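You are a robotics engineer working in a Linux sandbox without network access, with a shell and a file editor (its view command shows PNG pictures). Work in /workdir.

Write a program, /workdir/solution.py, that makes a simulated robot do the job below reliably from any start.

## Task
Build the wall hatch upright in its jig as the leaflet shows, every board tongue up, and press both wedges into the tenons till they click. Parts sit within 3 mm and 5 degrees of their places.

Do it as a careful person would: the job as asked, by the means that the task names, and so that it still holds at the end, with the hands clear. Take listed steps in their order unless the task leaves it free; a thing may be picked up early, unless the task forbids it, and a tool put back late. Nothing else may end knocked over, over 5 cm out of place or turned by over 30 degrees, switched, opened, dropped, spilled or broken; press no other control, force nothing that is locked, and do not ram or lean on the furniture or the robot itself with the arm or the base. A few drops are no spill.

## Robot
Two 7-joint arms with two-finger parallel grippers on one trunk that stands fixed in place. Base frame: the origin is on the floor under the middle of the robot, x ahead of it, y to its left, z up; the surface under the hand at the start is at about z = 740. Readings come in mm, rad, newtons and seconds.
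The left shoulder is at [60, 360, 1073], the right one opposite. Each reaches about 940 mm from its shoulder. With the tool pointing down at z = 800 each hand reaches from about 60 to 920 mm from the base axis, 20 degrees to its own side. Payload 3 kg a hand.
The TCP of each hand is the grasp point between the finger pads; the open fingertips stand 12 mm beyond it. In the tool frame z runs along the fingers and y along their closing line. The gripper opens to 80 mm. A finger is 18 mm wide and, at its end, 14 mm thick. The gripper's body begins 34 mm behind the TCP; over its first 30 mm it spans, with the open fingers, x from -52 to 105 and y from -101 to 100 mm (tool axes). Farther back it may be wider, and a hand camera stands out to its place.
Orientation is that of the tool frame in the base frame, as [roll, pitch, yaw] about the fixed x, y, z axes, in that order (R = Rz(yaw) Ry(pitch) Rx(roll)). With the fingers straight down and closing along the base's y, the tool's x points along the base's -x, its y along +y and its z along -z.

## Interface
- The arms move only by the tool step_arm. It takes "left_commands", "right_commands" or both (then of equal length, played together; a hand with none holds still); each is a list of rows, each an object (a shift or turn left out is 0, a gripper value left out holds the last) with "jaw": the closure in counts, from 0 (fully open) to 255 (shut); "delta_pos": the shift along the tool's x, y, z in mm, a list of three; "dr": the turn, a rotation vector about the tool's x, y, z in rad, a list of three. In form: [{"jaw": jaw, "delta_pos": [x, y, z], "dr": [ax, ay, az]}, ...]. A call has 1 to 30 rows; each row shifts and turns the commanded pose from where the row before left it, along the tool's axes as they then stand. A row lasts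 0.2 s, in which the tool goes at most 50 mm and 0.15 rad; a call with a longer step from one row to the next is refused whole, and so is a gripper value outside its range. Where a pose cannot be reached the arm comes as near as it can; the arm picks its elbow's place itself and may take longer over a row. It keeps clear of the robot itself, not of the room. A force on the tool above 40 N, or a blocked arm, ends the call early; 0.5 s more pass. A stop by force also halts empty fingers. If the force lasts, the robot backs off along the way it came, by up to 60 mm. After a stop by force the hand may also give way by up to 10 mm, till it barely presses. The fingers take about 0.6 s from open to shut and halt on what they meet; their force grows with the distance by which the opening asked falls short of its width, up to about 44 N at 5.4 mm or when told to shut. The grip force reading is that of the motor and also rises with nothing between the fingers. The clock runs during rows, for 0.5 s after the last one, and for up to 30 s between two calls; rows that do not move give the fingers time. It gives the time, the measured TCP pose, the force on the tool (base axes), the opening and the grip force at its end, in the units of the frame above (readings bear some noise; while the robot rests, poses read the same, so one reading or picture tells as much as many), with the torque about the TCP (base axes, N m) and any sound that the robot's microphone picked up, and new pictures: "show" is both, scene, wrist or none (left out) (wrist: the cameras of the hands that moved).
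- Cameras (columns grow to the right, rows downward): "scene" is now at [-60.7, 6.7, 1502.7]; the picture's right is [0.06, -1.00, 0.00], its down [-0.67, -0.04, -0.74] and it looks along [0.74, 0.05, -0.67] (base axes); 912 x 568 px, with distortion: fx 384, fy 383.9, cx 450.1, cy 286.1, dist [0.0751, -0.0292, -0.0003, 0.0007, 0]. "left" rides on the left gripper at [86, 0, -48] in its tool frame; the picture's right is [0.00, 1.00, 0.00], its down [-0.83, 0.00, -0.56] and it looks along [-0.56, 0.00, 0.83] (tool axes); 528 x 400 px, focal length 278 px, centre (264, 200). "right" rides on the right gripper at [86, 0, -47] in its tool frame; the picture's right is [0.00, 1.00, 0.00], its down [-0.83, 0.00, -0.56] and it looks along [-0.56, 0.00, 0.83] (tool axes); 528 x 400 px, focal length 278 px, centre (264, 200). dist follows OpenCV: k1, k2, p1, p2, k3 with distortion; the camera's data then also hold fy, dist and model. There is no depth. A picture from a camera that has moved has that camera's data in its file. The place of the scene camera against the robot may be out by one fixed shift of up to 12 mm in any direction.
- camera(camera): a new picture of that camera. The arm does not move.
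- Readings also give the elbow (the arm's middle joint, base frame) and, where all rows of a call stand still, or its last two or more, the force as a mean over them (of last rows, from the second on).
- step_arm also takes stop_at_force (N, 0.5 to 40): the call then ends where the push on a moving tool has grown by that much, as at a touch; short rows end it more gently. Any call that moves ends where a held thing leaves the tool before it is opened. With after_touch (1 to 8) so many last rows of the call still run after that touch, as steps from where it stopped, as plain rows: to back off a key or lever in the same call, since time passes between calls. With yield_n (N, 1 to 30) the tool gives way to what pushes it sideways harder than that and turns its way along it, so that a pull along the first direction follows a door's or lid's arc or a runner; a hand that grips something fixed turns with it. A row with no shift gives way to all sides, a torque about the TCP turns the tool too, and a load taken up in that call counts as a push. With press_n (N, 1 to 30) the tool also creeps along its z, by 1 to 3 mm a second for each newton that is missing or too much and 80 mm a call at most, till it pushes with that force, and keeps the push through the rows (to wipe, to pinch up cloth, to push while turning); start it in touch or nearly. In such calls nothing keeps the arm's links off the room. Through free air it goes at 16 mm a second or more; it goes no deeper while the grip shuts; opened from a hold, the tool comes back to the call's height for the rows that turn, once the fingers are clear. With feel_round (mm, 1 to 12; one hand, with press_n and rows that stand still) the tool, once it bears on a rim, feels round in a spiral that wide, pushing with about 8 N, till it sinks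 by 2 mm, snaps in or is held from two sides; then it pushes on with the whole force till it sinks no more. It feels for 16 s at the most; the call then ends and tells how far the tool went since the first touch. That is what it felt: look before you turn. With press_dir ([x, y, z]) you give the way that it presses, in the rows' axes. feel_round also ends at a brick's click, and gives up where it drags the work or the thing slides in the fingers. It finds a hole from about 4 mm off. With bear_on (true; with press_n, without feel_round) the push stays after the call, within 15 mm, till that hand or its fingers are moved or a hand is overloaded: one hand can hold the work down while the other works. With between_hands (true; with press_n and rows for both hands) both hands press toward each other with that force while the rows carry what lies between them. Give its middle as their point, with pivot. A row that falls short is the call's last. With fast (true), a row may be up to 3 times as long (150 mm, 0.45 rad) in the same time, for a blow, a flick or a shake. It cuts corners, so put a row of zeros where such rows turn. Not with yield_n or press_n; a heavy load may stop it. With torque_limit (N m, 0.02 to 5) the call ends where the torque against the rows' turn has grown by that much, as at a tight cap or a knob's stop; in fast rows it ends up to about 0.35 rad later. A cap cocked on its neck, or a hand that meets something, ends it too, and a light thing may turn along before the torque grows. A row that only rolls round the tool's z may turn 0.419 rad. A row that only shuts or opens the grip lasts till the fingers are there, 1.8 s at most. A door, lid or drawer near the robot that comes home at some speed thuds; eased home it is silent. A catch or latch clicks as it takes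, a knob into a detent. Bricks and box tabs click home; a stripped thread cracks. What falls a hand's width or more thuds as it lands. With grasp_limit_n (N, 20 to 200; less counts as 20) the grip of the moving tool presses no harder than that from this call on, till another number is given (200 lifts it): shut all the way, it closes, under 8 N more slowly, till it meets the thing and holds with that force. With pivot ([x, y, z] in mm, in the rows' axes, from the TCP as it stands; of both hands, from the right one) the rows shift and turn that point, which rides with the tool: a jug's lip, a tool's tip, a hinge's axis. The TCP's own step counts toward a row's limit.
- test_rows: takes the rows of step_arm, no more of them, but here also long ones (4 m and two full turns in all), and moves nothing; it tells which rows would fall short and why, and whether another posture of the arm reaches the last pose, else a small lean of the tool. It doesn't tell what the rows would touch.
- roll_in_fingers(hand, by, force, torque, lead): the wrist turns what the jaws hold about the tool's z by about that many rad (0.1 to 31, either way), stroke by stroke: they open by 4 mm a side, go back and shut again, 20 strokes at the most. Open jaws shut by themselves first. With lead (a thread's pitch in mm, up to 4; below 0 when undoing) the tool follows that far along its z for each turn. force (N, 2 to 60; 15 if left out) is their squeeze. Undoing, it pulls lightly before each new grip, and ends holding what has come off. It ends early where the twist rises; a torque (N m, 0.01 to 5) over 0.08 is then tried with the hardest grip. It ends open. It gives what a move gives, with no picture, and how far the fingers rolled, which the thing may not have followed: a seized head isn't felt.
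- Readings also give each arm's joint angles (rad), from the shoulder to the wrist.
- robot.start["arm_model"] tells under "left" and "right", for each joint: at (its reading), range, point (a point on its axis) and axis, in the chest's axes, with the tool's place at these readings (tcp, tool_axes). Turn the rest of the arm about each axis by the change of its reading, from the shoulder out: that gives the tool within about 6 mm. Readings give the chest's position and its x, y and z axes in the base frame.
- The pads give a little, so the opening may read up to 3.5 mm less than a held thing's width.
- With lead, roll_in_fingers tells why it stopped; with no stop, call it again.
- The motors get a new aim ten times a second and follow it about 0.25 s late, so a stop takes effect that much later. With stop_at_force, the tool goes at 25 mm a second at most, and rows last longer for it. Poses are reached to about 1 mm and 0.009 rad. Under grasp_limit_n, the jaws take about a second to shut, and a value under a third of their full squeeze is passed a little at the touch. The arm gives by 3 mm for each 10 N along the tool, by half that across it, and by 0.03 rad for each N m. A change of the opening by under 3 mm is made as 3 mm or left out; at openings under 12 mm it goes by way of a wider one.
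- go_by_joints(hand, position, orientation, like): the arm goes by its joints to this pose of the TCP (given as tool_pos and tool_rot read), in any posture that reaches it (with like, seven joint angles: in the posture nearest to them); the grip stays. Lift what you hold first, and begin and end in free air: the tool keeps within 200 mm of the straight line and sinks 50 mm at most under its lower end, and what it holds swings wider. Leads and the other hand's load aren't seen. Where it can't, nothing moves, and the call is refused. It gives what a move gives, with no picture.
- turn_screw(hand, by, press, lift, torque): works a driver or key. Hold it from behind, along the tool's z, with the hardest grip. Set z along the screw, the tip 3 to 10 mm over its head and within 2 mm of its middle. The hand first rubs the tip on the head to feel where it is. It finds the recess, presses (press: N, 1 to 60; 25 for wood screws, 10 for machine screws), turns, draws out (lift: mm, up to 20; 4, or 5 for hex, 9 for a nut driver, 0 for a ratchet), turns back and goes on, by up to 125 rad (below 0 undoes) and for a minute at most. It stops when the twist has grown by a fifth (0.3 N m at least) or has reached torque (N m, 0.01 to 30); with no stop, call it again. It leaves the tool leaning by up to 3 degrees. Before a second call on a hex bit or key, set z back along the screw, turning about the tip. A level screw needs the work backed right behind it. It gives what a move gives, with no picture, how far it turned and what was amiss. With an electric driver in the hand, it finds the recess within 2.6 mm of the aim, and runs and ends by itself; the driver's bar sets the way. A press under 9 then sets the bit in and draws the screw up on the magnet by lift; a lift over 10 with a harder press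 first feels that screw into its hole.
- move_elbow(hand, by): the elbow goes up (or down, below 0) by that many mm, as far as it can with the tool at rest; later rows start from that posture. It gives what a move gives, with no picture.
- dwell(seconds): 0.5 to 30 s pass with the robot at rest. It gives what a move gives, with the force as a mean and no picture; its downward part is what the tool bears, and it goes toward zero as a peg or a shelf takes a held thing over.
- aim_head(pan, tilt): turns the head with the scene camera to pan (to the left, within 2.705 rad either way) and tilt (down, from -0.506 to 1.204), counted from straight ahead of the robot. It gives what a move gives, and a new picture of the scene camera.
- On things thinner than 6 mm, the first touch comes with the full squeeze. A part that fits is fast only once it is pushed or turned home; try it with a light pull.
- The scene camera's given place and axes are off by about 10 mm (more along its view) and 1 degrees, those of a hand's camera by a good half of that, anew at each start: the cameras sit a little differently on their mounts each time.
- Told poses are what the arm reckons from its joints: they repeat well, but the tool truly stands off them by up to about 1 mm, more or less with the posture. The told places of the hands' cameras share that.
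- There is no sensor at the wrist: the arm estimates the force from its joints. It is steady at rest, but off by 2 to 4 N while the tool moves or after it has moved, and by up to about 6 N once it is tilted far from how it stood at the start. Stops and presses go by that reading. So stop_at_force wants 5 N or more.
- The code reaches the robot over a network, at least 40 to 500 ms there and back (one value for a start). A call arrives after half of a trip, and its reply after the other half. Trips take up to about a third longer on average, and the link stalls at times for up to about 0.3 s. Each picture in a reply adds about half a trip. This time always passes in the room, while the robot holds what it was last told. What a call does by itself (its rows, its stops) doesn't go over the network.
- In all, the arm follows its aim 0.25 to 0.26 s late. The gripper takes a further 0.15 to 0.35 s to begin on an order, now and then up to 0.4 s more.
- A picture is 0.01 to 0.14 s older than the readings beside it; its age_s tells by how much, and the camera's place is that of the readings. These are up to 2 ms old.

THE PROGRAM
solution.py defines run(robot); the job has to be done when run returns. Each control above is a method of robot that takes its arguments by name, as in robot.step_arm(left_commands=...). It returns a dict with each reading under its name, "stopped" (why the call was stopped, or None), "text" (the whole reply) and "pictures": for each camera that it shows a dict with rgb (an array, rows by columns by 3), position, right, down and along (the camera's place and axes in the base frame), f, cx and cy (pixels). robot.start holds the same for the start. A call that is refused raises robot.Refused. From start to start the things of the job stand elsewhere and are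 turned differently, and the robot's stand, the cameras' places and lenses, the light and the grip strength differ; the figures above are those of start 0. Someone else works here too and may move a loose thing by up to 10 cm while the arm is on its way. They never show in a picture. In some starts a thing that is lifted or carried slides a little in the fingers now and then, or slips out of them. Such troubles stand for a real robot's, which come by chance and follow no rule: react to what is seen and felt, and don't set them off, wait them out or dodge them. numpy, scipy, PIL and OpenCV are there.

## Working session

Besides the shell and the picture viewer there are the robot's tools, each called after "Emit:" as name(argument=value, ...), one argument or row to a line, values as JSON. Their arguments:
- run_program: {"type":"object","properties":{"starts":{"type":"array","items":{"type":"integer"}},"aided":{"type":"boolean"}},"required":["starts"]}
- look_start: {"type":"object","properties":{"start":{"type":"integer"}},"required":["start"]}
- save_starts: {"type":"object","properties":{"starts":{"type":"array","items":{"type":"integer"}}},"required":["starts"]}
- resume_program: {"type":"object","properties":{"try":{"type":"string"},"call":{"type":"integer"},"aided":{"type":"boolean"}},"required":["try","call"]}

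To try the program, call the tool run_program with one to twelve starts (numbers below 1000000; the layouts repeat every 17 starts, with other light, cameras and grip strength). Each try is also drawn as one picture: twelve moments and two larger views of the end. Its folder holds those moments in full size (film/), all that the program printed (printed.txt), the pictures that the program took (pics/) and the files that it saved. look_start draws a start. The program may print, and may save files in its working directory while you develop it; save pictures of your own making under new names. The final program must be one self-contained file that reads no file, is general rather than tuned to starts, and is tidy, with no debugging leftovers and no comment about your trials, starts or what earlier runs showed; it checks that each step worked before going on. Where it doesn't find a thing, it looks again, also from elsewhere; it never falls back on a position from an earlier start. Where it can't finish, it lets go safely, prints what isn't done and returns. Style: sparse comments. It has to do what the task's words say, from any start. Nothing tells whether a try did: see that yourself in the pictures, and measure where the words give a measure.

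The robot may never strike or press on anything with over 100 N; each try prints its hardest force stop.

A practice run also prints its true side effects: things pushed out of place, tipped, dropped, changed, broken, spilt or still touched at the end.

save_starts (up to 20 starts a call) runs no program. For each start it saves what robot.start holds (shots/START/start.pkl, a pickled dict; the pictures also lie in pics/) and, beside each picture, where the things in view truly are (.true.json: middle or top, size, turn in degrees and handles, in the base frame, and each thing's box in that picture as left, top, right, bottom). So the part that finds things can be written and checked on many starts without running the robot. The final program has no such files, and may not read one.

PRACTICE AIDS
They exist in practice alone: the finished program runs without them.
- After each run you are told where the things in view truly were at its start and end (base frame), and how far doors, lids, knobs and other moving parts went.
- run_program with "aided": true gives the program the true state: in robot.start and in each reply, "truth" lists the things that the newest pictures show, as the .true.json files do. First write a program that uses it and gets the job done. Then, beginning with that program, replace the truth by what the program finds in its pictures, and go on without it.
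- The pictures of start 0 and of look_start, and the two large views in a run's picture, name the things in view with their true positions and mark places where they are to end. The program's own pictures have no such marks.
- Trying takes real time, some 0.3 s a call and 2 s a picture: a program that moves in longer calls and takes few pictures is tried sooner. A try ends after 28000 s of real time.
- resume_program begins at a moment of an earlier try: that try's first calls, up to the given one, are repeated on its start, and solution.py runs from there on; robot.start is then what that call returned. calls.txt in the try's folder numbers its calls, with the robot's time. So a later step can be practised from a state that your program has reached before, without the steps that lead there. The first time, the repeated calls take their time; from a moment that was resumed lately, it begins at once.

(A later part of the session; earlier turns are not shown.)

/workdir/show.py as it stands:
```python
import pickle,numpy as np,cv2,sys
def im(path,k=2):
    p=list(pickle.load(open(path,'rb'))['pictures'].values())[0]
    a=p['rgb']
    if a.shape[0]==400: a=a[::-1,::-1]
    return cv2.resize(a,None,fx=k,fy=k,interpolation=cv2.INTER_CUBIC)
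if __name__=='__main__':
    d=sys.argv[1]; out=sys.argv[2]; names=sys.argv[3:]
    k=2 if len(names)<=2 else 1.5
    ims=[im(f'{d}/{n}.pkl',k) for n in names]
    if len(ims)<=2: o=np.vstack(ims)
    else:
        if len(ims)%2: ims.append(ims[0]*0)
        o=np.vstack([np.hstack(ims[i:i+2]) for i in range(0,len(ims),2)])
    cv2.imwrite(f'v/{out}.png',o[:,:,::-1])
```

```bash
cd /workdir; grep -v '^\[' runs/004_start0/printed.txt | cut -c1-200; python3 show.py runs/004_start0 a l00 l01 l02 l03 l04 l05;  python3 show.py runs/004_start0 b l07 l08 l09 l10 l11 l15
```

```text
right go [ 450 -450 1080] at [ 449.9 -449.6 1079.7] err [-0.1  0.4 -0.3] [ 0.09 -0.17  0.09] F [-0.4, 0.6, 0.0] w 80.0 None J [-0.054, -0.468, -0.161, 2.517, -0.079, 1.086, -0.162]
left go [711.8  10.3 925. ] at [711.9  11.3 925.7] err [0.1 1.  0.7] [-0.    0.09  0.09] F [-1.7, -1.0, -1.3] w 80.0 None J [0.382, 0.918, 0.18, 1.018, -0.115, 1.393, 0.188]
left go [717.   63.1 882.6] at [717.   63.9 882.6] err [-0.   0.8 -0. ] [-0.2  -0.04  0.  ] F [-1.3, 1.4, 1.0] w 80.0 None J [0.082, 0.726, 0.384, 1.597, -0.173, 0.745, -0.74]
left go [650.8   0.  869. ] at [6.515e+02 7.000e-01 8.692e+02] err [0.7 0.7 0.2] [-0.36  0.17  0.19] F [-0.4, 0.5, -0.7] w 80.0 None J [0.71, 0.595, -0.166, 1.873, -0.241, 0.396, 0.798]
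left go [706.9 -27.7 892.3] at [706.2 -27.8 892.7] err [-0.7 -0.1  0.4] [-0.13  0.19  0.08] F [-1.3, -0.5, 0.2] w 80.0 None J [0.621, 0.853, -0.12, 1.241, 0.108, 1.052, 1.189]
left go [765.3 114.5 869.4] at [765.2 114.3 869. ] err [-0.1 -0.2 -0.4] [-0.13  0.31  0.3 ] F [-2.0, 0.9, 1.1] w 80.0 None J [0.3, 0.89, -0.058, 1.244, 0.45, 1.086, 1.264]
left go [786.8 120.  842.9] at [786.7 120.2 843.2] err [-0.1  0.2  0.3] [0.03 0.08 0.09] F [-1.8, 0.9, 0.4] w 80.0 None J [0.309, 1.185, -0.009, 0.735, 0.061, 1.391, 0.291]
left go [781.2 113.3 842.9] at [780.5 113.  841.9] err [-0.7 -0.3 -1. ] [-0.08 -0.05 -0.08] F [-0.8, 0.1, -0.1] w 80.0 None J [0.311, 1.042, 0.093, 1.018, -0.246, 1.183, -0.932]
left go [730.3 215.  825.1] at [729.9 214.6 824.5] err [-0.4 -0.4 -0.6] [ 0.02  0.31 -0.04] F [-3.9, 1.1, 1.6] w 80.0 None J [0.188, 1.197, -0.012, 0.752, 0.103, 1.714, 0.169]
left go [709.6 275.  825. ] at [708.7 274.9 824.5] err [-0.9 -0.1 -0.5] [-0.08  0.31  0.31] F [-2.6, 1.3, 1.6] w 80.0 None J [0.134, 1.0, -0.037, 1.114, 0.089, 1.555, 0.086]
left go [645.6 275.  832.1] at [645.2 274.4 832.7] err [-0.4 -0.6  0.6] [-0.19  0.12  0.08] F [1.9, 0.1, -0.2] w 80.0 None J [0.288, 0.463, -0.131, 2.285, 0.01, 0.056, 0.173]
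left go [688.7 346.4 844.4] at [687.9 345.4 843.8] err [-0.8 -1.  -0.6] [-0.1   0.07  0.22] F [-1.7, -0.3, 1.4] w 80.0 None J [0.384, 0.592, -0.379, 1.906, 0.325, 0.705, 1.038]
left go [730.3 425.  825.1] at [729.3 424.6 824.4] err [-1.  -0.4 -0.7] [-0.28  0.08  0.07] F [-3.0, 0.7, 0.6] w 80.0 None J [0.003, 1.105, -0.168, 0.932, 0.098, 1.637, -0.133]
left go [795.9 320.  957. ] at [776.5 348.1 920.6] err [-19.4  28.1 -36.4] [-0.02  2.8   0.1 ] F [-2.7, 0.6, 0.2] w 80.0 None J [0.047, 1.216, -0.117, 0.466, 0.108, 1.861, -0.003]
left go [821.5 272.  910.6] at [799.3 301.1 872.9] err [-22.2  29.1 -37.7] [-0.43  2.84  0.17] F [-2.5, -0.2, 0.9] w 80.0 None J [0.297, 0.892, -0.321, 1.253, 0.293, 1.089, 1.337]
left go [821.5 368.  910.6] at [800.1 396.3 873.4] err [-21.4  28.3 -37.2] [-0.08  3.05  0.22] F [-2.4, 0.8, 1.6] w 80.0 None J [-0.15, 0.869, 0.148, 1.258, -0.131, 1.077, -1.379]
left go [896.2 275.  844.4] at [855.3 324.  818.7] err [-40.9  49.  -25.7] [ -0.62   2.76 -16.68] F [-2.0, 1.4, 0.8] w 80.0 None J [0.047, 1.37, -0.01, 0.478, 0.016, 1.34, -0.25]
left go [611.1 320.  841.1] at [594.6 448.2 827.2] err [-16.5 128.2 -13.9] [ -0.03   2.67 -16.86] F [0.1, -0.4, 0.0] w 80.0 None J [-1.007, 0.595, 0.81, 2.492, 0.269, -0.258, -0.958]
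left go [643.7  10.  836.3] at [536.5 141.6 826.4] err [-107.2  131.6   -9.9] [ -0.58   2.7  -16.63] F [-0.5, 1.6, -0.3] w 80.0 None J [0.805, 0.384, -0.251, 2.445, 0.674, 0.035, -0.372]
left go [659.2  14.4 838.1] at [553.5 141.8 827.3] err [-105.7  127.4  -10.8] [ -0.4    2.85 -16.91] F [-0.8, 0.8, -0.2] w 80.0 None J [0.335, 0.398, 0.059, 2.244, 0.332, 0.525, -1.587]
left go [700 200 950] at [651.  308.4 933.8] err [-49.  108.4 -16.2] [ -0.75   2.67 -16.68] F [-1.4, -0.1, 0.3] w 80.0 None J [0.408, 0.34, -0.34, 2.0, 0.159, 0.874, -0.312]
left go [700.3 200.  950. ] at [650.8 308.6 933.9] err [-49.5 108.6 -16.1] [ -0.75   2.61 -16.79] F [-0.7, 0.2, 1.4] w 80.0 None J [0.408, 0.339, -0.34, 2.0, 0.157, 0.873, -0.314]
left go [700.6 200.  950. ] at [650.8 308.6 933.9] err [-49.8 108.6 -16.1] [ -0.75   2.61 -16.79] F [-0.8, 0.1, 1.3] w 80.0 None J [0.408, 0.339, -0.34, 2.0, 0.157, 0.873, -0.314]
left go [700.9 200.  950. ] at [651.7 308.6 933.9] err [-49.2 108.6 -16.1] [ -0.75   2.61 -16.79] F [-1.0, -0.3, 0.7] w 80.0 None J [0.408, 0.342, -0.34, 1.997, 0.159, 0.874, -0.314]
left go [701.2 200.  950. ] at [651.4 308.5 934.2] err [-49.8 108.5 -15.8] [ -0.75   2.61 -16.79] F [-1.0, 0.0, 0.6] w 80.0 None J [0.408, 0.34, -0.34, 1.998, 0.157, 0.874, -0.314]
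left go [701.5 200.  950. ] at [651.3 308.5 934.1] err [-50.2 108.5 -15.9] [ -0.75   2.61 -16.79] F [-0.9, 0.0, 0.5] w 80.0 None J [0.408, 0.34, -0.34, 1.998, 0.157, 0.874, -0.314]
left go [701.2 200.  950. ] at [651.3 308.6 934.1] err [-49.9 108.6 -15.9] [ -0.75   2.61 -16.79] F [-0.9, -0.1, 0.6] w 80.0 None J [0.408, 0.34, -0.34, 1.998, 0.157, 0.874, -0.314]
left go [700.9 200.  950. ] at [651.3 308.6 934.1] err [-49.6 108.6 -15.9] [ -0.75   2.61 -16.79] F [-1.0, 0.0, 0.6] w 80.0 None J [0.408, 0.34, -0.34, 1.998, 0.157, 0.874, -0.314]
left go [700.6 200.  950. ] at [651.3 308.5 934.1] err [-49.3 108.5 -15.9] [ -0.75   2.61 -16.79] F [-0.9, -0.1, 0.5] w 80.0 None J [0.408, 0.34, -0.34, 1.998, 0.157, 0.874, -0.314]
left go [700.3 200.  950. ] at [650.3 308.3 934.1] err [-50.  108.3 -15.9] [ -0.75   2.61 -16.79] F [-1.5, 0.4, -0.1] w 80.0 None J [0.408, 0.337, -0.34, 2.002, 0.157, 0.873, -0.314]
left go [700.3 200.  950. ] at [650.3 308.4 934.1] err [-50.  108.4 -15.9] [ -0.75   2.61 -16.79] F [-1.6, 0.3, -0.1] w 80.0 None J [0.408, 0.339, -0.34, 2.002, 0.157, 0.873, -0.314]
left go [700.3 200.  949. ] at [650.3 308.6 932.9] err [-50.  108.6 -16.1] [ -0.75   2.61 -16.79] F [-1.7, 1.0, 0.9] w 80.0 None J [0.408, 0.34, -0.34, 2.002, 0.157, 0.871, -0.314]
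left go [700.3 200.  948. ] at [650.2 308.3 932. ] err [-50.1 108.3 -16. ] [ -0.75   2.61 -16.79] F [-2.0, 0.9, 1.1] w 80.0 None J [0.408, 0.342, -0.34, 2.004, 0.159, 0.867, -0.314]
left go [700.3 200.  943. ] at [650.1 308.2 927. ] err [-50.2 108.2 -16. ] [ -0.75   2.61 -16.79] F [-1.8, 0.6, -0.4] w 80.0 None J [0.449, 0.354, -0.38, 2.005, 0.183, 0.86, -0.332]
left go [700.3 200.  938. ] at [650.4 308.3 921.8] err [-49.9 108.3 -16.2] [ -0.64   2.59 -16.8 ] F [-0.5, 0.6, 0.5] w 80.0 None J [0.445, 0.363, -0.379, 2.007, 0.188, 0.85, -0.335]
left go [700.3 200.  943. ] at [650.3 308.4 926.9] err [-50.  108.4 -16.1] [ -0.75   2.67 -16.74] F [-1.4, 2.1, 0.9] w 80.0 None J [0.447, 0.354, -0.38, 2.005, 0.183, 0.86, -0.332]
left go [700.3 205.  943. ] at [651.3 313.4 927. ] err [-49.  108.4 -16. ] [ -0.75   2.67 -16.74] F [-1.1, 0.9, 0.4] w 80.0 None J [0.44, 0.358, -0.38, 2.002, 0.183, 0.862, -0.34]
left go [700.3 200.  943. ] at [650.6 308.4 927.1] err [-49.7 108.4 -15.9] [ -0.63   2.65 -16.8 ] F [-0.3, 0.2, 0.0] w 80.0 None J [0.445, 0.356, -0.379, 2.004, 0.182, 0.86, -0.33]
left go [700.3 200.  943. ] at [650.6 308.6 927.2] err [-49.7 108.6 -15.8] [ -0.74   2.67 -16.79] F [-0.2, 0.1, 0.0] w 80.0 None J [0.445, 0.356, -0.379, 2.004, 0.183, 0.86, -0.332]
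left go [ 450  450 1080] at [ 490.6  618.9 1071.2] err [ 40.6 168.9  -8.8] [ -0.74   2.67 -16.79] F [-1.5, 0.0, 1.3] w 80.0 None J [0.138, -0.138, -0.651, 2.185, -0.113, 1.112, -0.747]
right go [711.8 -10.3 925. ] at [712.3 -10.2 925.3] err [0.5 0.1 0.3] [-0.11  0.05 -0.07] F [-1.1, -0.3, -0.3] w 80.0 None J [0.398, 0.923, 0.159, 1.007, -0.103, 1.395, 0.183]
right go [717.  -63.1 882.6] at [717.5 -62.8 882.5] err [ 0.5  0.3 -0.1] [-0.3  -0.23 -0.06] F [0.0, 0.6, -0.1] w 80.0 None J [0.103, 0.724, 0.36, 1.592, -0.161, 0.747, -0.745]
right go [650.8   0.  869. ] at [6.515e+02 2.000e-01 8.690e+02] err [0.7 0.2 0. ] [ 0.09  0.   -0.35] F [0.2, -1.8, 0.5] w 80.0 None J [0.737, 0.6, -0.19, 1.873, -0.225, 0.394, 0.796]
right go [706.9  27.7 892.3] at [707.   28.8 892.6] err [0.1 1.1 0.3] [-0.21  0.33 -0.37] F [-0.8, -0.7, -0.3] w 80.0 None J [0.637, 0.866, -0.141, 1.222, 0.122, 1.07, 1.19]
right go [ 765.3 -114.5  869.4] at [ 765.8 -114.8  868.4] err [ 0.5 -0.3 -1. ] [0.09 0.07 0.02] F [-0.1, 1.0, -1.6] w 80.0 None J [0.312, 0.892, -0.073, 1.244, 0.464, 1.086, 1.251]
right go [ 667.9 -180.7  842.1] at [ 668.5 -180.6  841.9] err [ 0.6  0.1 -0.2] [ 0.13 -0.08 -0.09] F [0.0, -1.6, 0.0] w 80.0 None J [0.812, 0.686, -0.503, 1.808, -0.03, 0.819, 1.897]
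right go [ 667.9 -424.3  842.1] at [ 668.1 -424.2  841.2] err [ 0.2  0.1 -0.9] [-0.15  0.26  0.38] F [-0.7, 1.4, -1.3] w 80.0 None J [-1.021, 0.819, 0.899, 1.941, -0.405, 0.74, -1.457]
right go [ 765.9 -305.   967. ] at [ 766.2 -304.8  965.6] err [ 0.3  0.2 -1.4] [-0.02 -0.   -0.08] F [-0.3, 0.8, -1.4] w 80.0 None J [-0.138, 0.977, 0.436, 0.846, -0.298, 1.721, 0.19]
right go [ 767.7 -330.9  935.9] at [ 768.1 -330.2  935. ] err [ 0.4  0.7 -0.9] [-0.15 -0.08  0.31] F [-1.0, -0.3, -0.5] w 80.0 None J [-0.394, 0.756, 0.641, 1.45, -0.654, 1.169, -1.077]
right go [ 620.6 -230.   842.1] at [ 620.8 -229.3  842.2] err [0.2 0.7 0.1] [0.09 0.   0.12] F [1.0, -0.6, -0.8] w 80.0 None J [-0.012, 0.421, 0.157, 2.279, -0.81, 0.141, 0.904]
```

View /workdir/v/a.png

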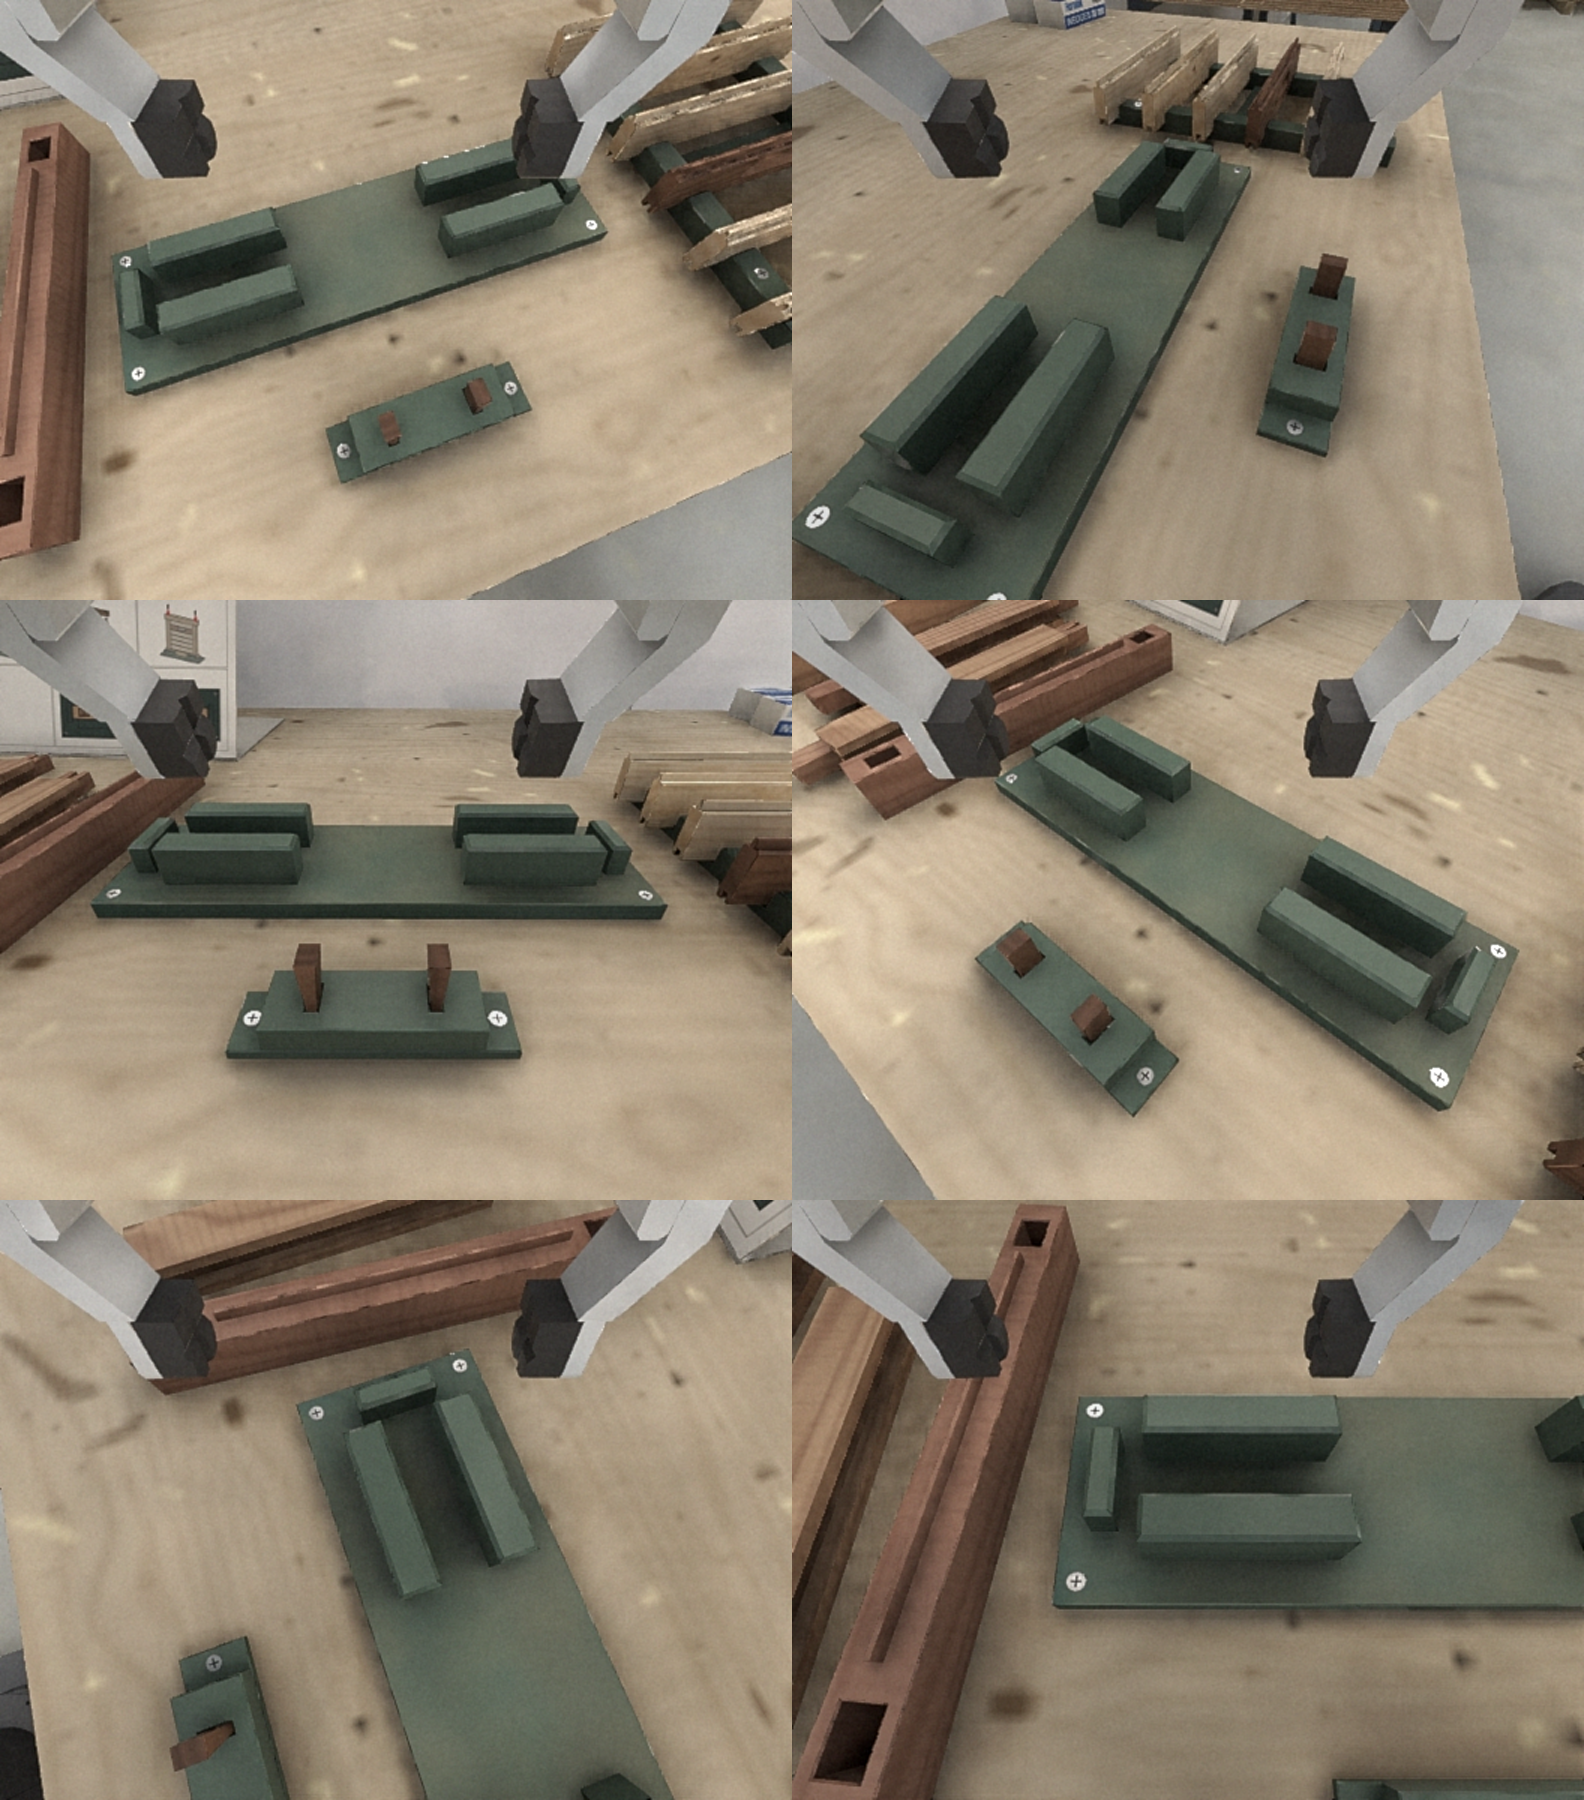

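View /workdir/v/b.png

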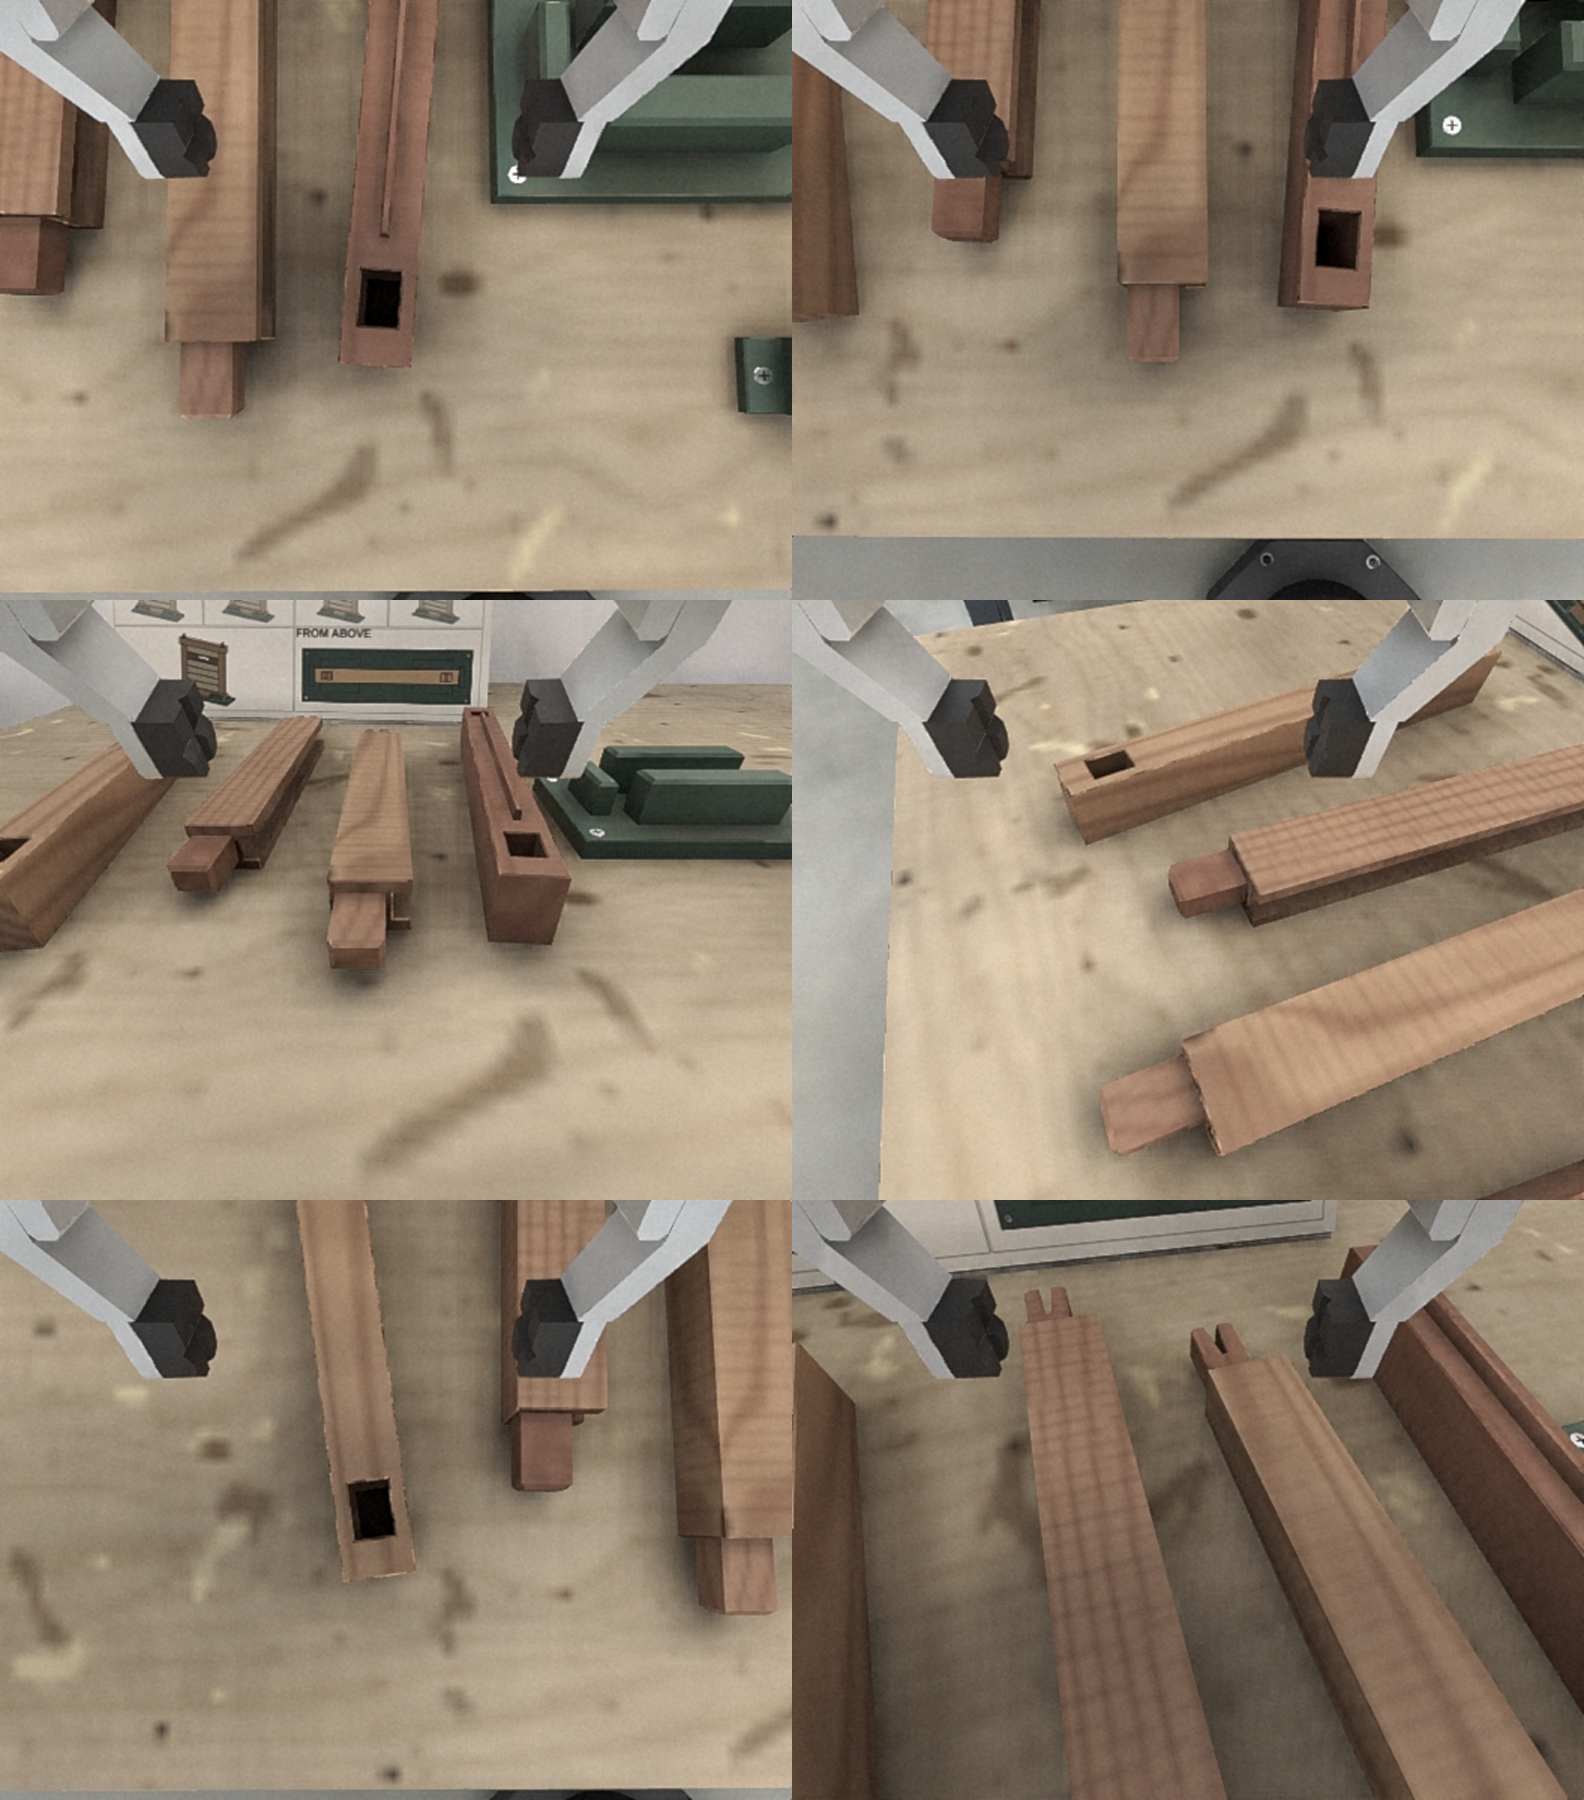

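```bash
cd /workdir; cat > ana.py <<'EOF'
import pickle,numpy as np,cv2,glob
from scipy.spatial.transform import Rotation as Rot
from scipy.optimize import least_squares
np.set_printoptions(precision=2,suppress=True,linewidth=160)
def load(path):
    r=pickle.load(open(path,'rb'))
    h=list(r['pictures'])[0]; p=r['pictures'][h]
    C=np.array([p['right'],p['down'],p['along']]).T
    U,_,V=np.linalg.svd(C); C=U@V
    d=dict(h=h,rgb=p['rgb'],C=C,c=np.array(p['position']),f=p['f'],cx=p['cx'],cy=p['cy'],r=r)
    if h!='scene':
        d['t']=np.array(r[h+'_tool_pos']); d['T']=Rot.from_euler('xyz',r[h+'_tool_rot']).as_matrix()
    return d
def cam(d,k):
    return d['c']+d['C']@k[:3], d['C']@Rot.from_rotvec(k[3:6]).as_matrix(), d['f']*(1+k[6])
def proj(d,k,P):
    c,C,f=cam(d,k)
    q=(np.asarray(P)-c)@C
    xy=q[...,:2]/q[...,2:]
    if len(k)>7: xy=xy*(1+k[7]*(xy**2).sum(-1,keepdims=True))
    return xy*f+[d['cx']-.5,d['cy']-.5]
def screws(rgb):
    g=cv2.GaussianBlur(rgb.astype(np.float32).mean(2),(0,0),0.8)
    bg=cv2.medianBlur(g.astype(np.uint8),21).astype(np.float32)
    m=((g>bg*1.35+12)).astype(np.uint8)
    m=cv2.morphologyEx(m,cv2.MORPH_CLOSE,np.ones((3,3),np.uint8))
    out=[]
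    for c in cv2.findContours(m,cv2.RETR_EXTERNAL,cv2.CHAIN_APPROX_NONE)[0]:
        h=cv2.convexHull(c); a=cv2.contourArea(h)
        if not 10<a<500: continue
        M=cv2.moments(h); x,y=M['m10']/M['m00'],M['m01']/M['m00']
        per=cv2.arcLength(h,True)
        if 4*np.pi*a/per**2<0.7: continue
        out.append((x,y,a))
    return np.array(out)
EOF
python3 - <<'EOF'
from ana import *
ds=[load(p) for p in sorted(glob.glob('runs/004_start0/[lr]*.pkl'))]
for d in ds[:3]+ds[-3:]:
    print(d['h'],d['T'].T@(d['c']-d['t']),(d['T'].T@d['C']).round(4).tolist(),d['f'])
S=np.array([[815,155,750],[745,155,750],[815,-155,750],[745,-155,750],[660,45,744],[660,-45,744]],float)
for it,tol in enumerate([25,8,3]):
    if it==0: K={'left':np.zeros(8),'right':np.zeros(8)}
    obs=[]
    for i,d in enumerate(ds):
        b=screws(d['rgb'])
        if not len(b): continue
        uv=proj(d,K[d['h']],S)
        for j in range(6):
            e=np.linalg.norm(b[:,:2]-uv[j],axis=1)
            if e.min()<tol: obs.append((i,j,b[e.argmin(),:2]))
    def res(x):
        Ks={'left':x[:8],'right':x[8:16]}; P=x[16:].reshape(-1,3)
        return np.concatenate([proj(ds[i],Ks[ds[i]['h']],P[j])-u for i,j,u in obs])
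    s=least_squares(res,np.r_[K['left'],K['right'],S.ravel()],loss='soft_l1',f_scale=1)
    K={'left':s.x[:8],'right':s.x[8:16]}; S=s.x[16:].reshape(-1,3)
    print(len(obs),np.sqrt((s.fun**2).mean()))
for h in K: print(h,K[h][:3],np.degrees(K[h][3:6]),K[h][6:]*100)
print(S)
for (i,j,u),e in zip(obs,s.fun.reshape(-1,2)): print(i,j,u,e)
pickle.dump((K,S),open('K0.pkl','wb'))
EOF
```

```text
Traceback (most recent call last):
  File "<stdin>", line 2, in <module>
  File "/workdir/ana.py", line 12, in load
    d['t']=np.array(r[h+'_tool_pos']); d['T']=Rot.from_euler('xyz',r[h+'_tool_rot']).as_matrix()
                    ~^^^^^^^^^^^^^^^
KeyError: 'left_tool_pos'
```

```bash
cd /workdir; python3 - <<'EOF'
import pickle
r=pickle.load(open('runs/004_start0/l00.pkl','rb'))
print({k:(v if k not in('pictures','truth') else '...') for k,v in r.items()})
print({k:v for k,v in r['pictures']['left'].items() if k!='rgb'})
EOF
grep "^left go\|^right go" runs/004_start0/printed.txt | wc -l
```

```text
{'stopped': None, 'text': 'taken', 'taken': '', 'truth': '...', 'pictures': '...'}
{'position': array([640.4,  36.7, 987.7]), 'right': array([ 0.3405,  0.9403, -0.0016]), 'down': array([ 0.8586, -0.3102,  0.4079]), 'along': array([ 0.3831, -0.1403, -0.913 ]), 'f': 277.9, 'cx': 264.0, 'cy': 200.0, 'age_s': 0.118}
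50
```

```bash
cd /workdir; sed -i "s/    if h!='scene':/    if h+'_tool_pos' in r:/" ana.py; cat > ba1.py <<'EOF'
from ana import *
ds=[load(p) for p in sorted(glob.glob('runs/004_start0/[lr]*.pkl'))]
S=np.array([[815,155,750],[745,155,750],[815,-155,750],[745,-155,750],[660,45,744],[660,-45,744]],float)
for it,tol in enumerate([25,8,3]):
    if it==0: K={'left':np.zeros(8),'right':np.zeros(8)}
    obs=[]
    for i,d in enumerate(ds):
        b=screws(d['rgb'])
        if not len(b): continue
        uv=proj(d,K[d['h']],S)
        for j in range(6):
            e=np.linalg.norm(b[:,:2]-uv[j],axis=1)
            if e.min()<tol: obs.append((i,j,b[e.argmin(),:2]))
    def res(x):
        Ks={'left':x[:8],'right':x[8:16]}; P=x[16:].reshape(-1,3)
        return np.concatenate([proj(ds[i],Ks[ds[i]['h']],P[j])-u for i,j,u in obs])
    s=least_squares(res,np.r_[K['left'],K['right'],S.ravel()],loss='soft_l1',f_scale=1)
    K={'left':s.x[:8],'right':s.x[8:16]}; S=s.x[16:].reshape(-1,3)
    print(len(obs),np.sqrt((s.fun**2).mean()))
for h in K: print(h,K[h][:3],np.degrees(K[h][3:6]),K[h][6:]*100)
print(S)
for (i,j,u),e in zip(obs,s.fun.reshape(-1,2)): print(i,j,u,e)
pickle.dump((K,S),open('K0.pkl','wb'))
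EOF
python3 ba1.py
```

```text
64 6.1534193482793516
55 1.1216512519120634
53 0.729485783108909
left [ -8.82   2.8  -12.68] [0.46 0.17 0.08] [-0.36  0.5 ]
right [-4.1   1.24  2.59] [ 0.04 -0.04  0.25] [-1.67  1.5 ]
[[ 824.52  154.49  754.42]
 [ 744.21  155.53  752.33]
 [ 825.88 -155.37  753.21]
 [ 744.14 -156.29  752.36]
 [ 660.21   52.63  747.08]
 [ 660.3   -53.41  746.89]]
0 0 [443.05 225.04] [ 0.69 -0.18]
0 1 [435.08 150.42] [-0.03 -0.28]
0 3 [133.31 249.54] [ 0.11 -0.29]
0 4 [298.95  99.08] [-0.46 -0.68]
0 5 [187.41 140.92] [-0.07 -0.42]
1 0 [510.16  54.61] [ 0.15 -0.32]
1 4 [192.67 113.85] [-0.11 -0.29]
2 1 [451.75 203.92] [ 0.04 -0.33]
2 3 [ 96.86 202.63] [ 0.53 -0.12]
2 4 [359.1  120.59] [0.9  0.43]
2 5 [195.79 120.33] [0.77 0.26]
3 1 [381.22 280.54] [-0.51  0.36]
3 2 [ 56.64 164.97] [0.33 1.89]
3 3 [95.95 81.22] [0.08 0.79]
3 5 [291.71  82.24] [0.03 1.06]
4 0 [221.   289.07] [0.14 0.13]
4 1 [316.27 257.43] [-0.69  0.34]
4 4 [385.21  91.37] [-1.27  0.25]
5 0 [325.44 259.04] [-0.3  -0.31]
5 1 [338.09 145.12] [0.52 0.12]
6 1 [228.95 134.12] [ 0.25 -1.76]
6 4 [ 98.82 252.62] [-1.19 -0.83]
7 1 [183.56 282.62] [-0.28  0.43]
8 1 [ 87.35 316.  ] [ 0.2  -0.23]
9 1 [130.7  243.43] [-1.28  1.17]
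12 1 [ 67.39 176.55] [ 0.03 -0.67]
17 1 [340.27 299.56] [-0.05 -0.32]
17 3 [101.21 319.33] [-0.33 -0.18]
17 4 [220.58 272.53] [0.65 0.52]
18 4 [436.92 259.04] [-0.15 -0.11]
19 1 [411.4  249.99] [ 0.17 -0.52]
19 2 [ 85.29 225.88] [ 0.71 -0.17]
19 3 [ 93.33 146.77] [ 0.64 -0.86]
19 4 [357.57 135.28] [-0.13 -0.59]
19 5 [239.23  90.49] [ 0.41 -0.44]
20 1 [309.77 289.43] [ 1.11 -0.23]
20 2 [15.1  45.13] [-0.09 -3.5 ]
21 1 [455.54 201.08] [0.07 0.36]
21 3 [ 80.55 203.56] [-0.86 -0.13]
21 4 [357.77 113.37] [-0.65  0.01]
21 5 [179.97 114.64] [-0.81 -0.22]
22 0 [505.01 160.14] [-0.46  1.07]
22 1 [468.07  67.99] [-0.76  0.42]
22 3 [155.67 281.99] [-0.39  0.97]
22 4 [251.78  71.06] [-0.25  1.86]
23 2 [323.06 292.05] [0.24 0.34]
23 3 [221.05 259.93] [1.1  0.21]
23 5 [148.79  81.2 ] [-0.02  0.81]
24 3 [443.1  110.51] [0.37 0.05]
26 2 [400.46 241.91] [ 1.45 -0.2 ]
26 3 [410. 169.] [-0.12 -0.56]
27 3 [299.44 306.05] [ 1.95 -0.26]
28 3 [353.71 247.94] [-0.57  0.06]
```

```bash
cd /workdir; cat > ba2.py <<'EOF'
from ana import *
from scipy.sparse import lil_matrix
import sys
ds=[load(p) for p in sorted(glob.glob('runs/004_start0/[lr]*.pkl'))]
K,S=pickle.load(open('K0.pkl','rb'))
res_mm=0.8
xs=np.arange(570,1000,res_mm); ys=np.arange(-520,600,res_mm)
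G=np.stack(np.meshgrid(xs,ys,indexing='ij')+(np.full((len(xs),len(ys)),740.),),-1)
orth=[]
for d in ds:
    c,C,f=cam(d,K[d['h']])
    uv=proj(d,K[d['h']],G).astype(np.float32)
    z=(G-c)@C[:,2]
    g=np.log(d['rgb'].astype(np.float32).mean(2)+5)
    m=np.ones(g.shape,np.uint8); m[265:,:170]=0; m[265:,360:]=0
    rgb=d['rgb'].astype(float)
    o=cv2.remap(g,uv[...,0],uv[...,1],cv2.INTER_CUBIC)
    ok=(cv2.remap(m,uv[...,0],uv[...,1],cv2.INTER_NEAREST)>0)&(z>30)&(np.linalg.norm(G-c,axis=-1)<380)
    o=cv2.GaussianBlur(o,(0,0),1.2)-cv2.GaussianBlur(o,(0,0),8)
    orth.append((o,cv2.erode(ok.astype(np.uint8),np.ones((49,49)))>0))
tracks=[]
hw=18
for a in range(30,len(xs)-30,22):
    for b in range(30,len(ys)-30,22):
        vs=[i for i,(o,ok) in enumerate(orth) if ok[a,b]]
        if len(vs)<3: continue
        vs.sort(key=lambda i:np.linalg.norm(ds[i]['c']-G[a,b]))
        best=None
        for ref in vs[:3]:
            t=orth[ref][0][a-hw:a+hw+1,b-hw:b+hw+1]
            if t.std()>0.07: continue
            gx,gy=np.gradient(t)
            ev=np.linalg.eigvalsh([[(gx*gx).mean(),(gx*gy).mean()],[(gx*gy).mean(),(gy*gy).mean()]])
            if ev[0]<1.5e-5: continue
            ob=[(ref,proj(ds[ref],K[ds[ref]['h']],G[a,b]))]
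            for i in vs:
                if i==ref: continue
                r=cv2.matchTemplate(orth[i][0][a-hw-5:a+hw+6,b-hw-5:b+hw+6],t,cv2.TM_CCOEFF_NORMED)
                u,v=np.unravel_index(r.argmax(),r.shape)
                if r[u,v]<0.88 or not(0<u<10 and 0<v<10): continue
                g=np.array([r[u+1,v]-r[u-1,v],r[u,v+1]-r[u,v-1]])/2
                hxy=(r[u+1,v+1]+r[u-1,v-1]-r[u+1,v-1]-r[u-1,v+1])/4
                H=np.array([[r[u+1,v]+r[u-1,v]-2*r[u,v],hxy],[hxy,r[u,v+1]+r[u,v-1]-2*r[u,v]]])
                s=-np.linalg.solve(H,g)
                if abs(s).max()>1: continue
                ob.append((i,proj(ds[i],K[ds[i]['h']],G[a,b]+np.r_[(np.array([u,v])-5+s)*res_mm,0])))
            if best is None or len(ob)>len(best): best=ob
        if best and len(best)>=3: tracks.append((G[a,b],best))
print(len(tracks),sum(len(t[1]) for t in tracks),np.bincount([i for t in tracks for i,_ in t[1]]))
pickle.dump(tracks,open('tracks.pkl','wb'))
EOF
python3 ba2.py; cat > ba3.py <<'EOF'
from ana import *
from scipy.sparse import lil_matrix
ds=[load(p) for p in sorted(glob.glob('runs/004_start0/[lr]*.pkl'))]
K,S=pickle.load(open('K0.pkl','rb')); tracks=pickle.load(open('tracks.pkl','rb'))
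I=[];J=[];U=[]
for j,(g,ob) in enumerate(tracks):
    for i,u in ob: I.append(i);J.append(j);U.append(u)
nt=len(tracks)
for i,d in enumerate(ds):
    b=screws(d['rgb'])
    if not len(b): continue
    uv=proj(d,K[d['h']],S)
    for j in range(6):
        e=np.linalg.norm(b[:,:2]-uv[j],axis=1)
        if e.min()<3: I.append(i);J.append(nt+j);U.append(b[e.argmin(),:2])
I,J,U=map(np.array,(I,J,U)); n=len(ds)
H=np.array([d['h']=='right' for d in ds],int); c0=np.array([d['c'] for d in ds]); C0=np.array([d['C'] for d in ds])
sc=np.array([1,1,1,.003,.003,.003,.003,.01,1,1])
def unpack(x):
    k=x[:20].reshape(2,10)*sc; e=x[20:20+6*n].reshape(n,6)*[1,1,1,.003,.003,.003]
    P=np.vstack([np.c_[x[20+6*n:-18].reshape(-1,2),np.full(nt,740.)],x[-18:].reshape(6,3)])
    c=c0+np.einsum('nij,nj->ni',C0,k[H,:3])+e[:,:3]
    C=Rot.from_rotvec(e[:,3:]).as_matrix()@C0@Rot.from_rotvec(k[H,3:6]).as_matrix()
    return k,e,P,c,C
def res(x):
    k,e,P,c,C=unpack(x)
    q=np.einsum('ni,nij->nj',P[J]-c[I],C[I]); xy=q[:,:2]/q[:,2:]; kk=k[H[I]]
    xy=xy*(1+kk[:,7:8]*(xy**2).sum(1,keepdims=True))*277.9*(1+kk[:,6:7])+[263.5,199.5]+kk[:,8:10]
    return np.r_[(xy-U).ravel()/0.3,(e/[.5,.5,.5,.002,.002,.002]).ravel()]
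x0=np.r_[np.r_[K['left'],0,0]/sc,np.r_[K['right'],0,0]/sc,np.zeros(6*n),np.array([t[0][:2] for t in tracks]).ravel(),S.ravel()]
sp=lil_matrix((2*len(I)+6*n,len(x0)),dtype=int)
for r,(i,j) in enumerate(zip(I,J)):
    sp[2*r:2*r+2,10*H[i]:10*H[i]+10]=1; sp[2*r:2*r+2,20+6*i:26+6*i]=1
    if j<nt: sp[2*r:2*r+2,20+6*n+2*j:22+6*n+2*j]=1
    else: o=len(x0)-18+3*(j-nt); sp[2*r:2*r+2,o:o+3]=1
for r in range(6*n): sp[2*len(I)+r,20+r]=1
from scipy.optimize._numdiff import approx_derivative,group_columns
grp=group_columns(sp); x=x0.copy()
for it in range(15):
    r=res(x); Jm=approx_derivative(res,x,method='2-point',sparsity=(sp,grp),abs_step=1e-4)
    w=np.ones(len(r)); w[:2*len(I)]=1/(1+(r[:2*len(I)]/1.5)**2)
    A=(Jm.T@Jm.multiply(w[:,None])).toarray(); x-=np.linalg.solve(A+1e-6*np.eye(len(x)),Jm.T@(w*r))
k,e,P,c,C=unpack(x); print('med px',np.median(abs(res(x)[:2*len(I)]))*.3)
sd=np.sqrt(np.diag(np.linalg.inv(A)))[:20].reshape(2,10)*sc
for h in range(2): print(k[h,:3],np.degrees(k[h,3:6]),k[h,6:8]*100,k[h,8:],' sd',sd[h,:3],sd[h,6:8]*100,sd[h,8:])
print(P[-6:])
for i in range(n): print(i,e[i,:3],np.degrees(e[i,3:]),(I==i).sum())
pickle.dump((k,c,C),open('ba.pkl','wb'))
EOF
python3 ba3.py
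```

```text
111 531 [22 19  5 25 25 10 13 32 39 22 30 30 42 14 14  3 36 24  9 34 29  4 26 17  2  2  1  0  2]
med px 0.10301274400490712
[ -8.42   1.96 -12.58] [0.52 0.04 0.02] [ 0.16 -0.04] [-0.11 -0.65]  sd [0.24 0.21 0.43] [0.19 0.09] [0.26 0.42]
[-3.67 -1.21  2.22] [-0.41  0.13  0.2 ] [-0.42 -0.22] [ 0.44 -0.43]  sd [0.34 0.31 1.07] [0.46 0.2 ] [0.38 0.95]
[[ 825.71  155.61  751.94]
 [ 743.95  155.54  751.87]
 [ 826.6  -155.63  751.31]
 [ 744.49 -155.76  751.63]
 [ 660.31   52.9   745.83]
 [ 660.68  -53.09  745.37]]
0 [-0.37  0.14 -0.34] [ 0.07 -0.1   0.04] 27
1 [-0.11  0.48 -0.27] [ 0.08 -0.    0.07] 21
2 [ 0.09  0.48 -0.2 ] [0.09 0.03 0.05] 9
3 [ 0.43  0.57 -0.17] [ 0.07 -0.11  0.1 ] 29
4 [ 0.59  0.42 -0.31] [ 0.1  -0.03  0.02] 28
5 [ 0.53  0.4  -0.3 ] [ 0.02 -0.01  0.06] 12
6 [-0.31  0.19  0.04] [0.16 0.06 0.07] 16
7 [0.12 0.17 0.27] [-0.03 -0.06  0.04] 33
8 [ 0.43 -0.05  0.03] [-0.08  0.08  0.01] 40
9 [-0.07 -0.03  0.33] [-0.02 -0.07 -0.12] 23
10 [ 0.09 -0.19  0.56] [ 0.03 -0.04 -0.09] 30
11 [-0.13 -0.22  0.26] [-0.06  0.04  0.03] 30
12 [-0.15 -0.11 -0.5 ] [-0.01  0.02  0.02] 44
13 [ 0.34 -0.06  0.23] [ 0.05  0.01 -0.03] 14
14 [-0.2   0.2  -0.14] [-0.03  0.07 -0.1 ] 14
15 [ 0.02 -0.05  0.01] [-0.01 -0.01  0.01] 3
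16 [-0.63  0.06 -0.57] [ 0.13 -0.02  0.06] 36
17 [0.45 0.22 0.11] [ 0.05 -0.01 -0.02] 27
18 [0.31 0.25 0.17] [ 0.1  -0.01 -0.05] 10
19 [-0.2  -0.29 -0.17] [-0.04  0.07  0.02] 39
20 [-0.57 -0.6   0.25] [-0.01  0.1   0.06] 30
21 [-0.41 -0.48  0.23] [-0.01  0.05 -0.09] 8
22 [ 0.1  -0.67 -0.51] [-0.1   0.01 -0.11] 30
23 [ 0.21 -0.35 -0.15] [-0.07  0.08  0.03] 20
24 [ 0.2  -0.37  0.08] [-0.06 -0.01  0.07] 3
25 [-0.32  0.06  0.33] [0.08 0.05 0.06] 2
26 [-0.16  0.03 -0.05] [0.01 0.05 0.  ] 3
27 [-0.33 -0.07 -0.04] [-0.03  0.07  0.08] 1
28 [ 0.04 -0.13 -0.07] [ 0.   -0.01 -0.06] 3
```

```bash
cd /workdir; cat > meas.py <<'EOF'
from ana import *
from scipy.spatial import ConvexHull
from scipy.ndimage import map_coordinates
ds=[load(p) for p in sorted(glob.glob('runs/004_start0/[lr]*.pkl'))]
k,cs,Cs=pickle.load(open('ba.pkl','rb'))
for i,d in enumerate(ds):
    kk=k[int(d['h']=='right')]
    d['c'],d['C']=cs[i],Cs[i]; d['f']*=1+kk[6]; d['cx']+=kk[8]; d['cy']+=kk[9]
Z=np.zeros(7)
def ortho(i,o,ex,ey,w,h,s=6):
    d=ds[i] if isinstance(i,int) else i
    u,v=np.meshgrid(np.arange(w*s)/s-w/2,np.arange(h*s)/s-h/2)
    P=np.array(o)+u[...,None]*np.array(ex)+v[...,None]*np.array(ey)
    uv=proj(d,Z,P).astype(np.float32)
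    im=cv2.remap(d['rgb'],uv[...,0],uv[...,1],cv2.INTER_CUBIC)
    im=np.clip((im/255.)**0.7*290,0,255).astype(np.uint8)
    for t in range(-(w//20)*10,w//2+1,5):
        x=int((t+w/2)*s); cv2.line(im,(x,0),(x,10 if t%10 else 18),(255,255,0),1)
        if t%10==0:
            cv2.putText(im,str(t),(x-10,30),0,.4,(255,255,0))
            for t2 in range(-(h//20)*10,h//2+1,10): cv2.circle(im,(x,int((t2+h/2)*s)),1,(0,255,255),-1)
    for t in range(-(h//20)*10,h//2+1,5):
        y=int((t+h/2)*s); cv2.line(im,(0,y),(10 if t%10 else 18,y),(255,255,0),1)
        if t%10==0: cv2.putText(im,str(t),(20,y+4),0,.4,(255,255,0))
    return im
def save(n,im): cv2.imwrite(f'v/{n}.png',im[:,:,::-1])
EOF
python3 - <<'EOF'
from meas import *
a=ortho(5,[785,100,776],[0,1,0],[1,0,0],160,120,5)
b=ortho(6,[785,100,776],[0,1,0],[1,0,0],160,120,5)
c=ortho(2,[755,100,760],[0,1,0],[0,0,-1],160,120,5)
d=ortho(4,[785,100,776],[0,1,0],[1,0,0],160,120,5)
save('a',np.vstack([np.hstack([a,b]),np.hstack([c,d])]))
EOF
```

```text
(no output)
```

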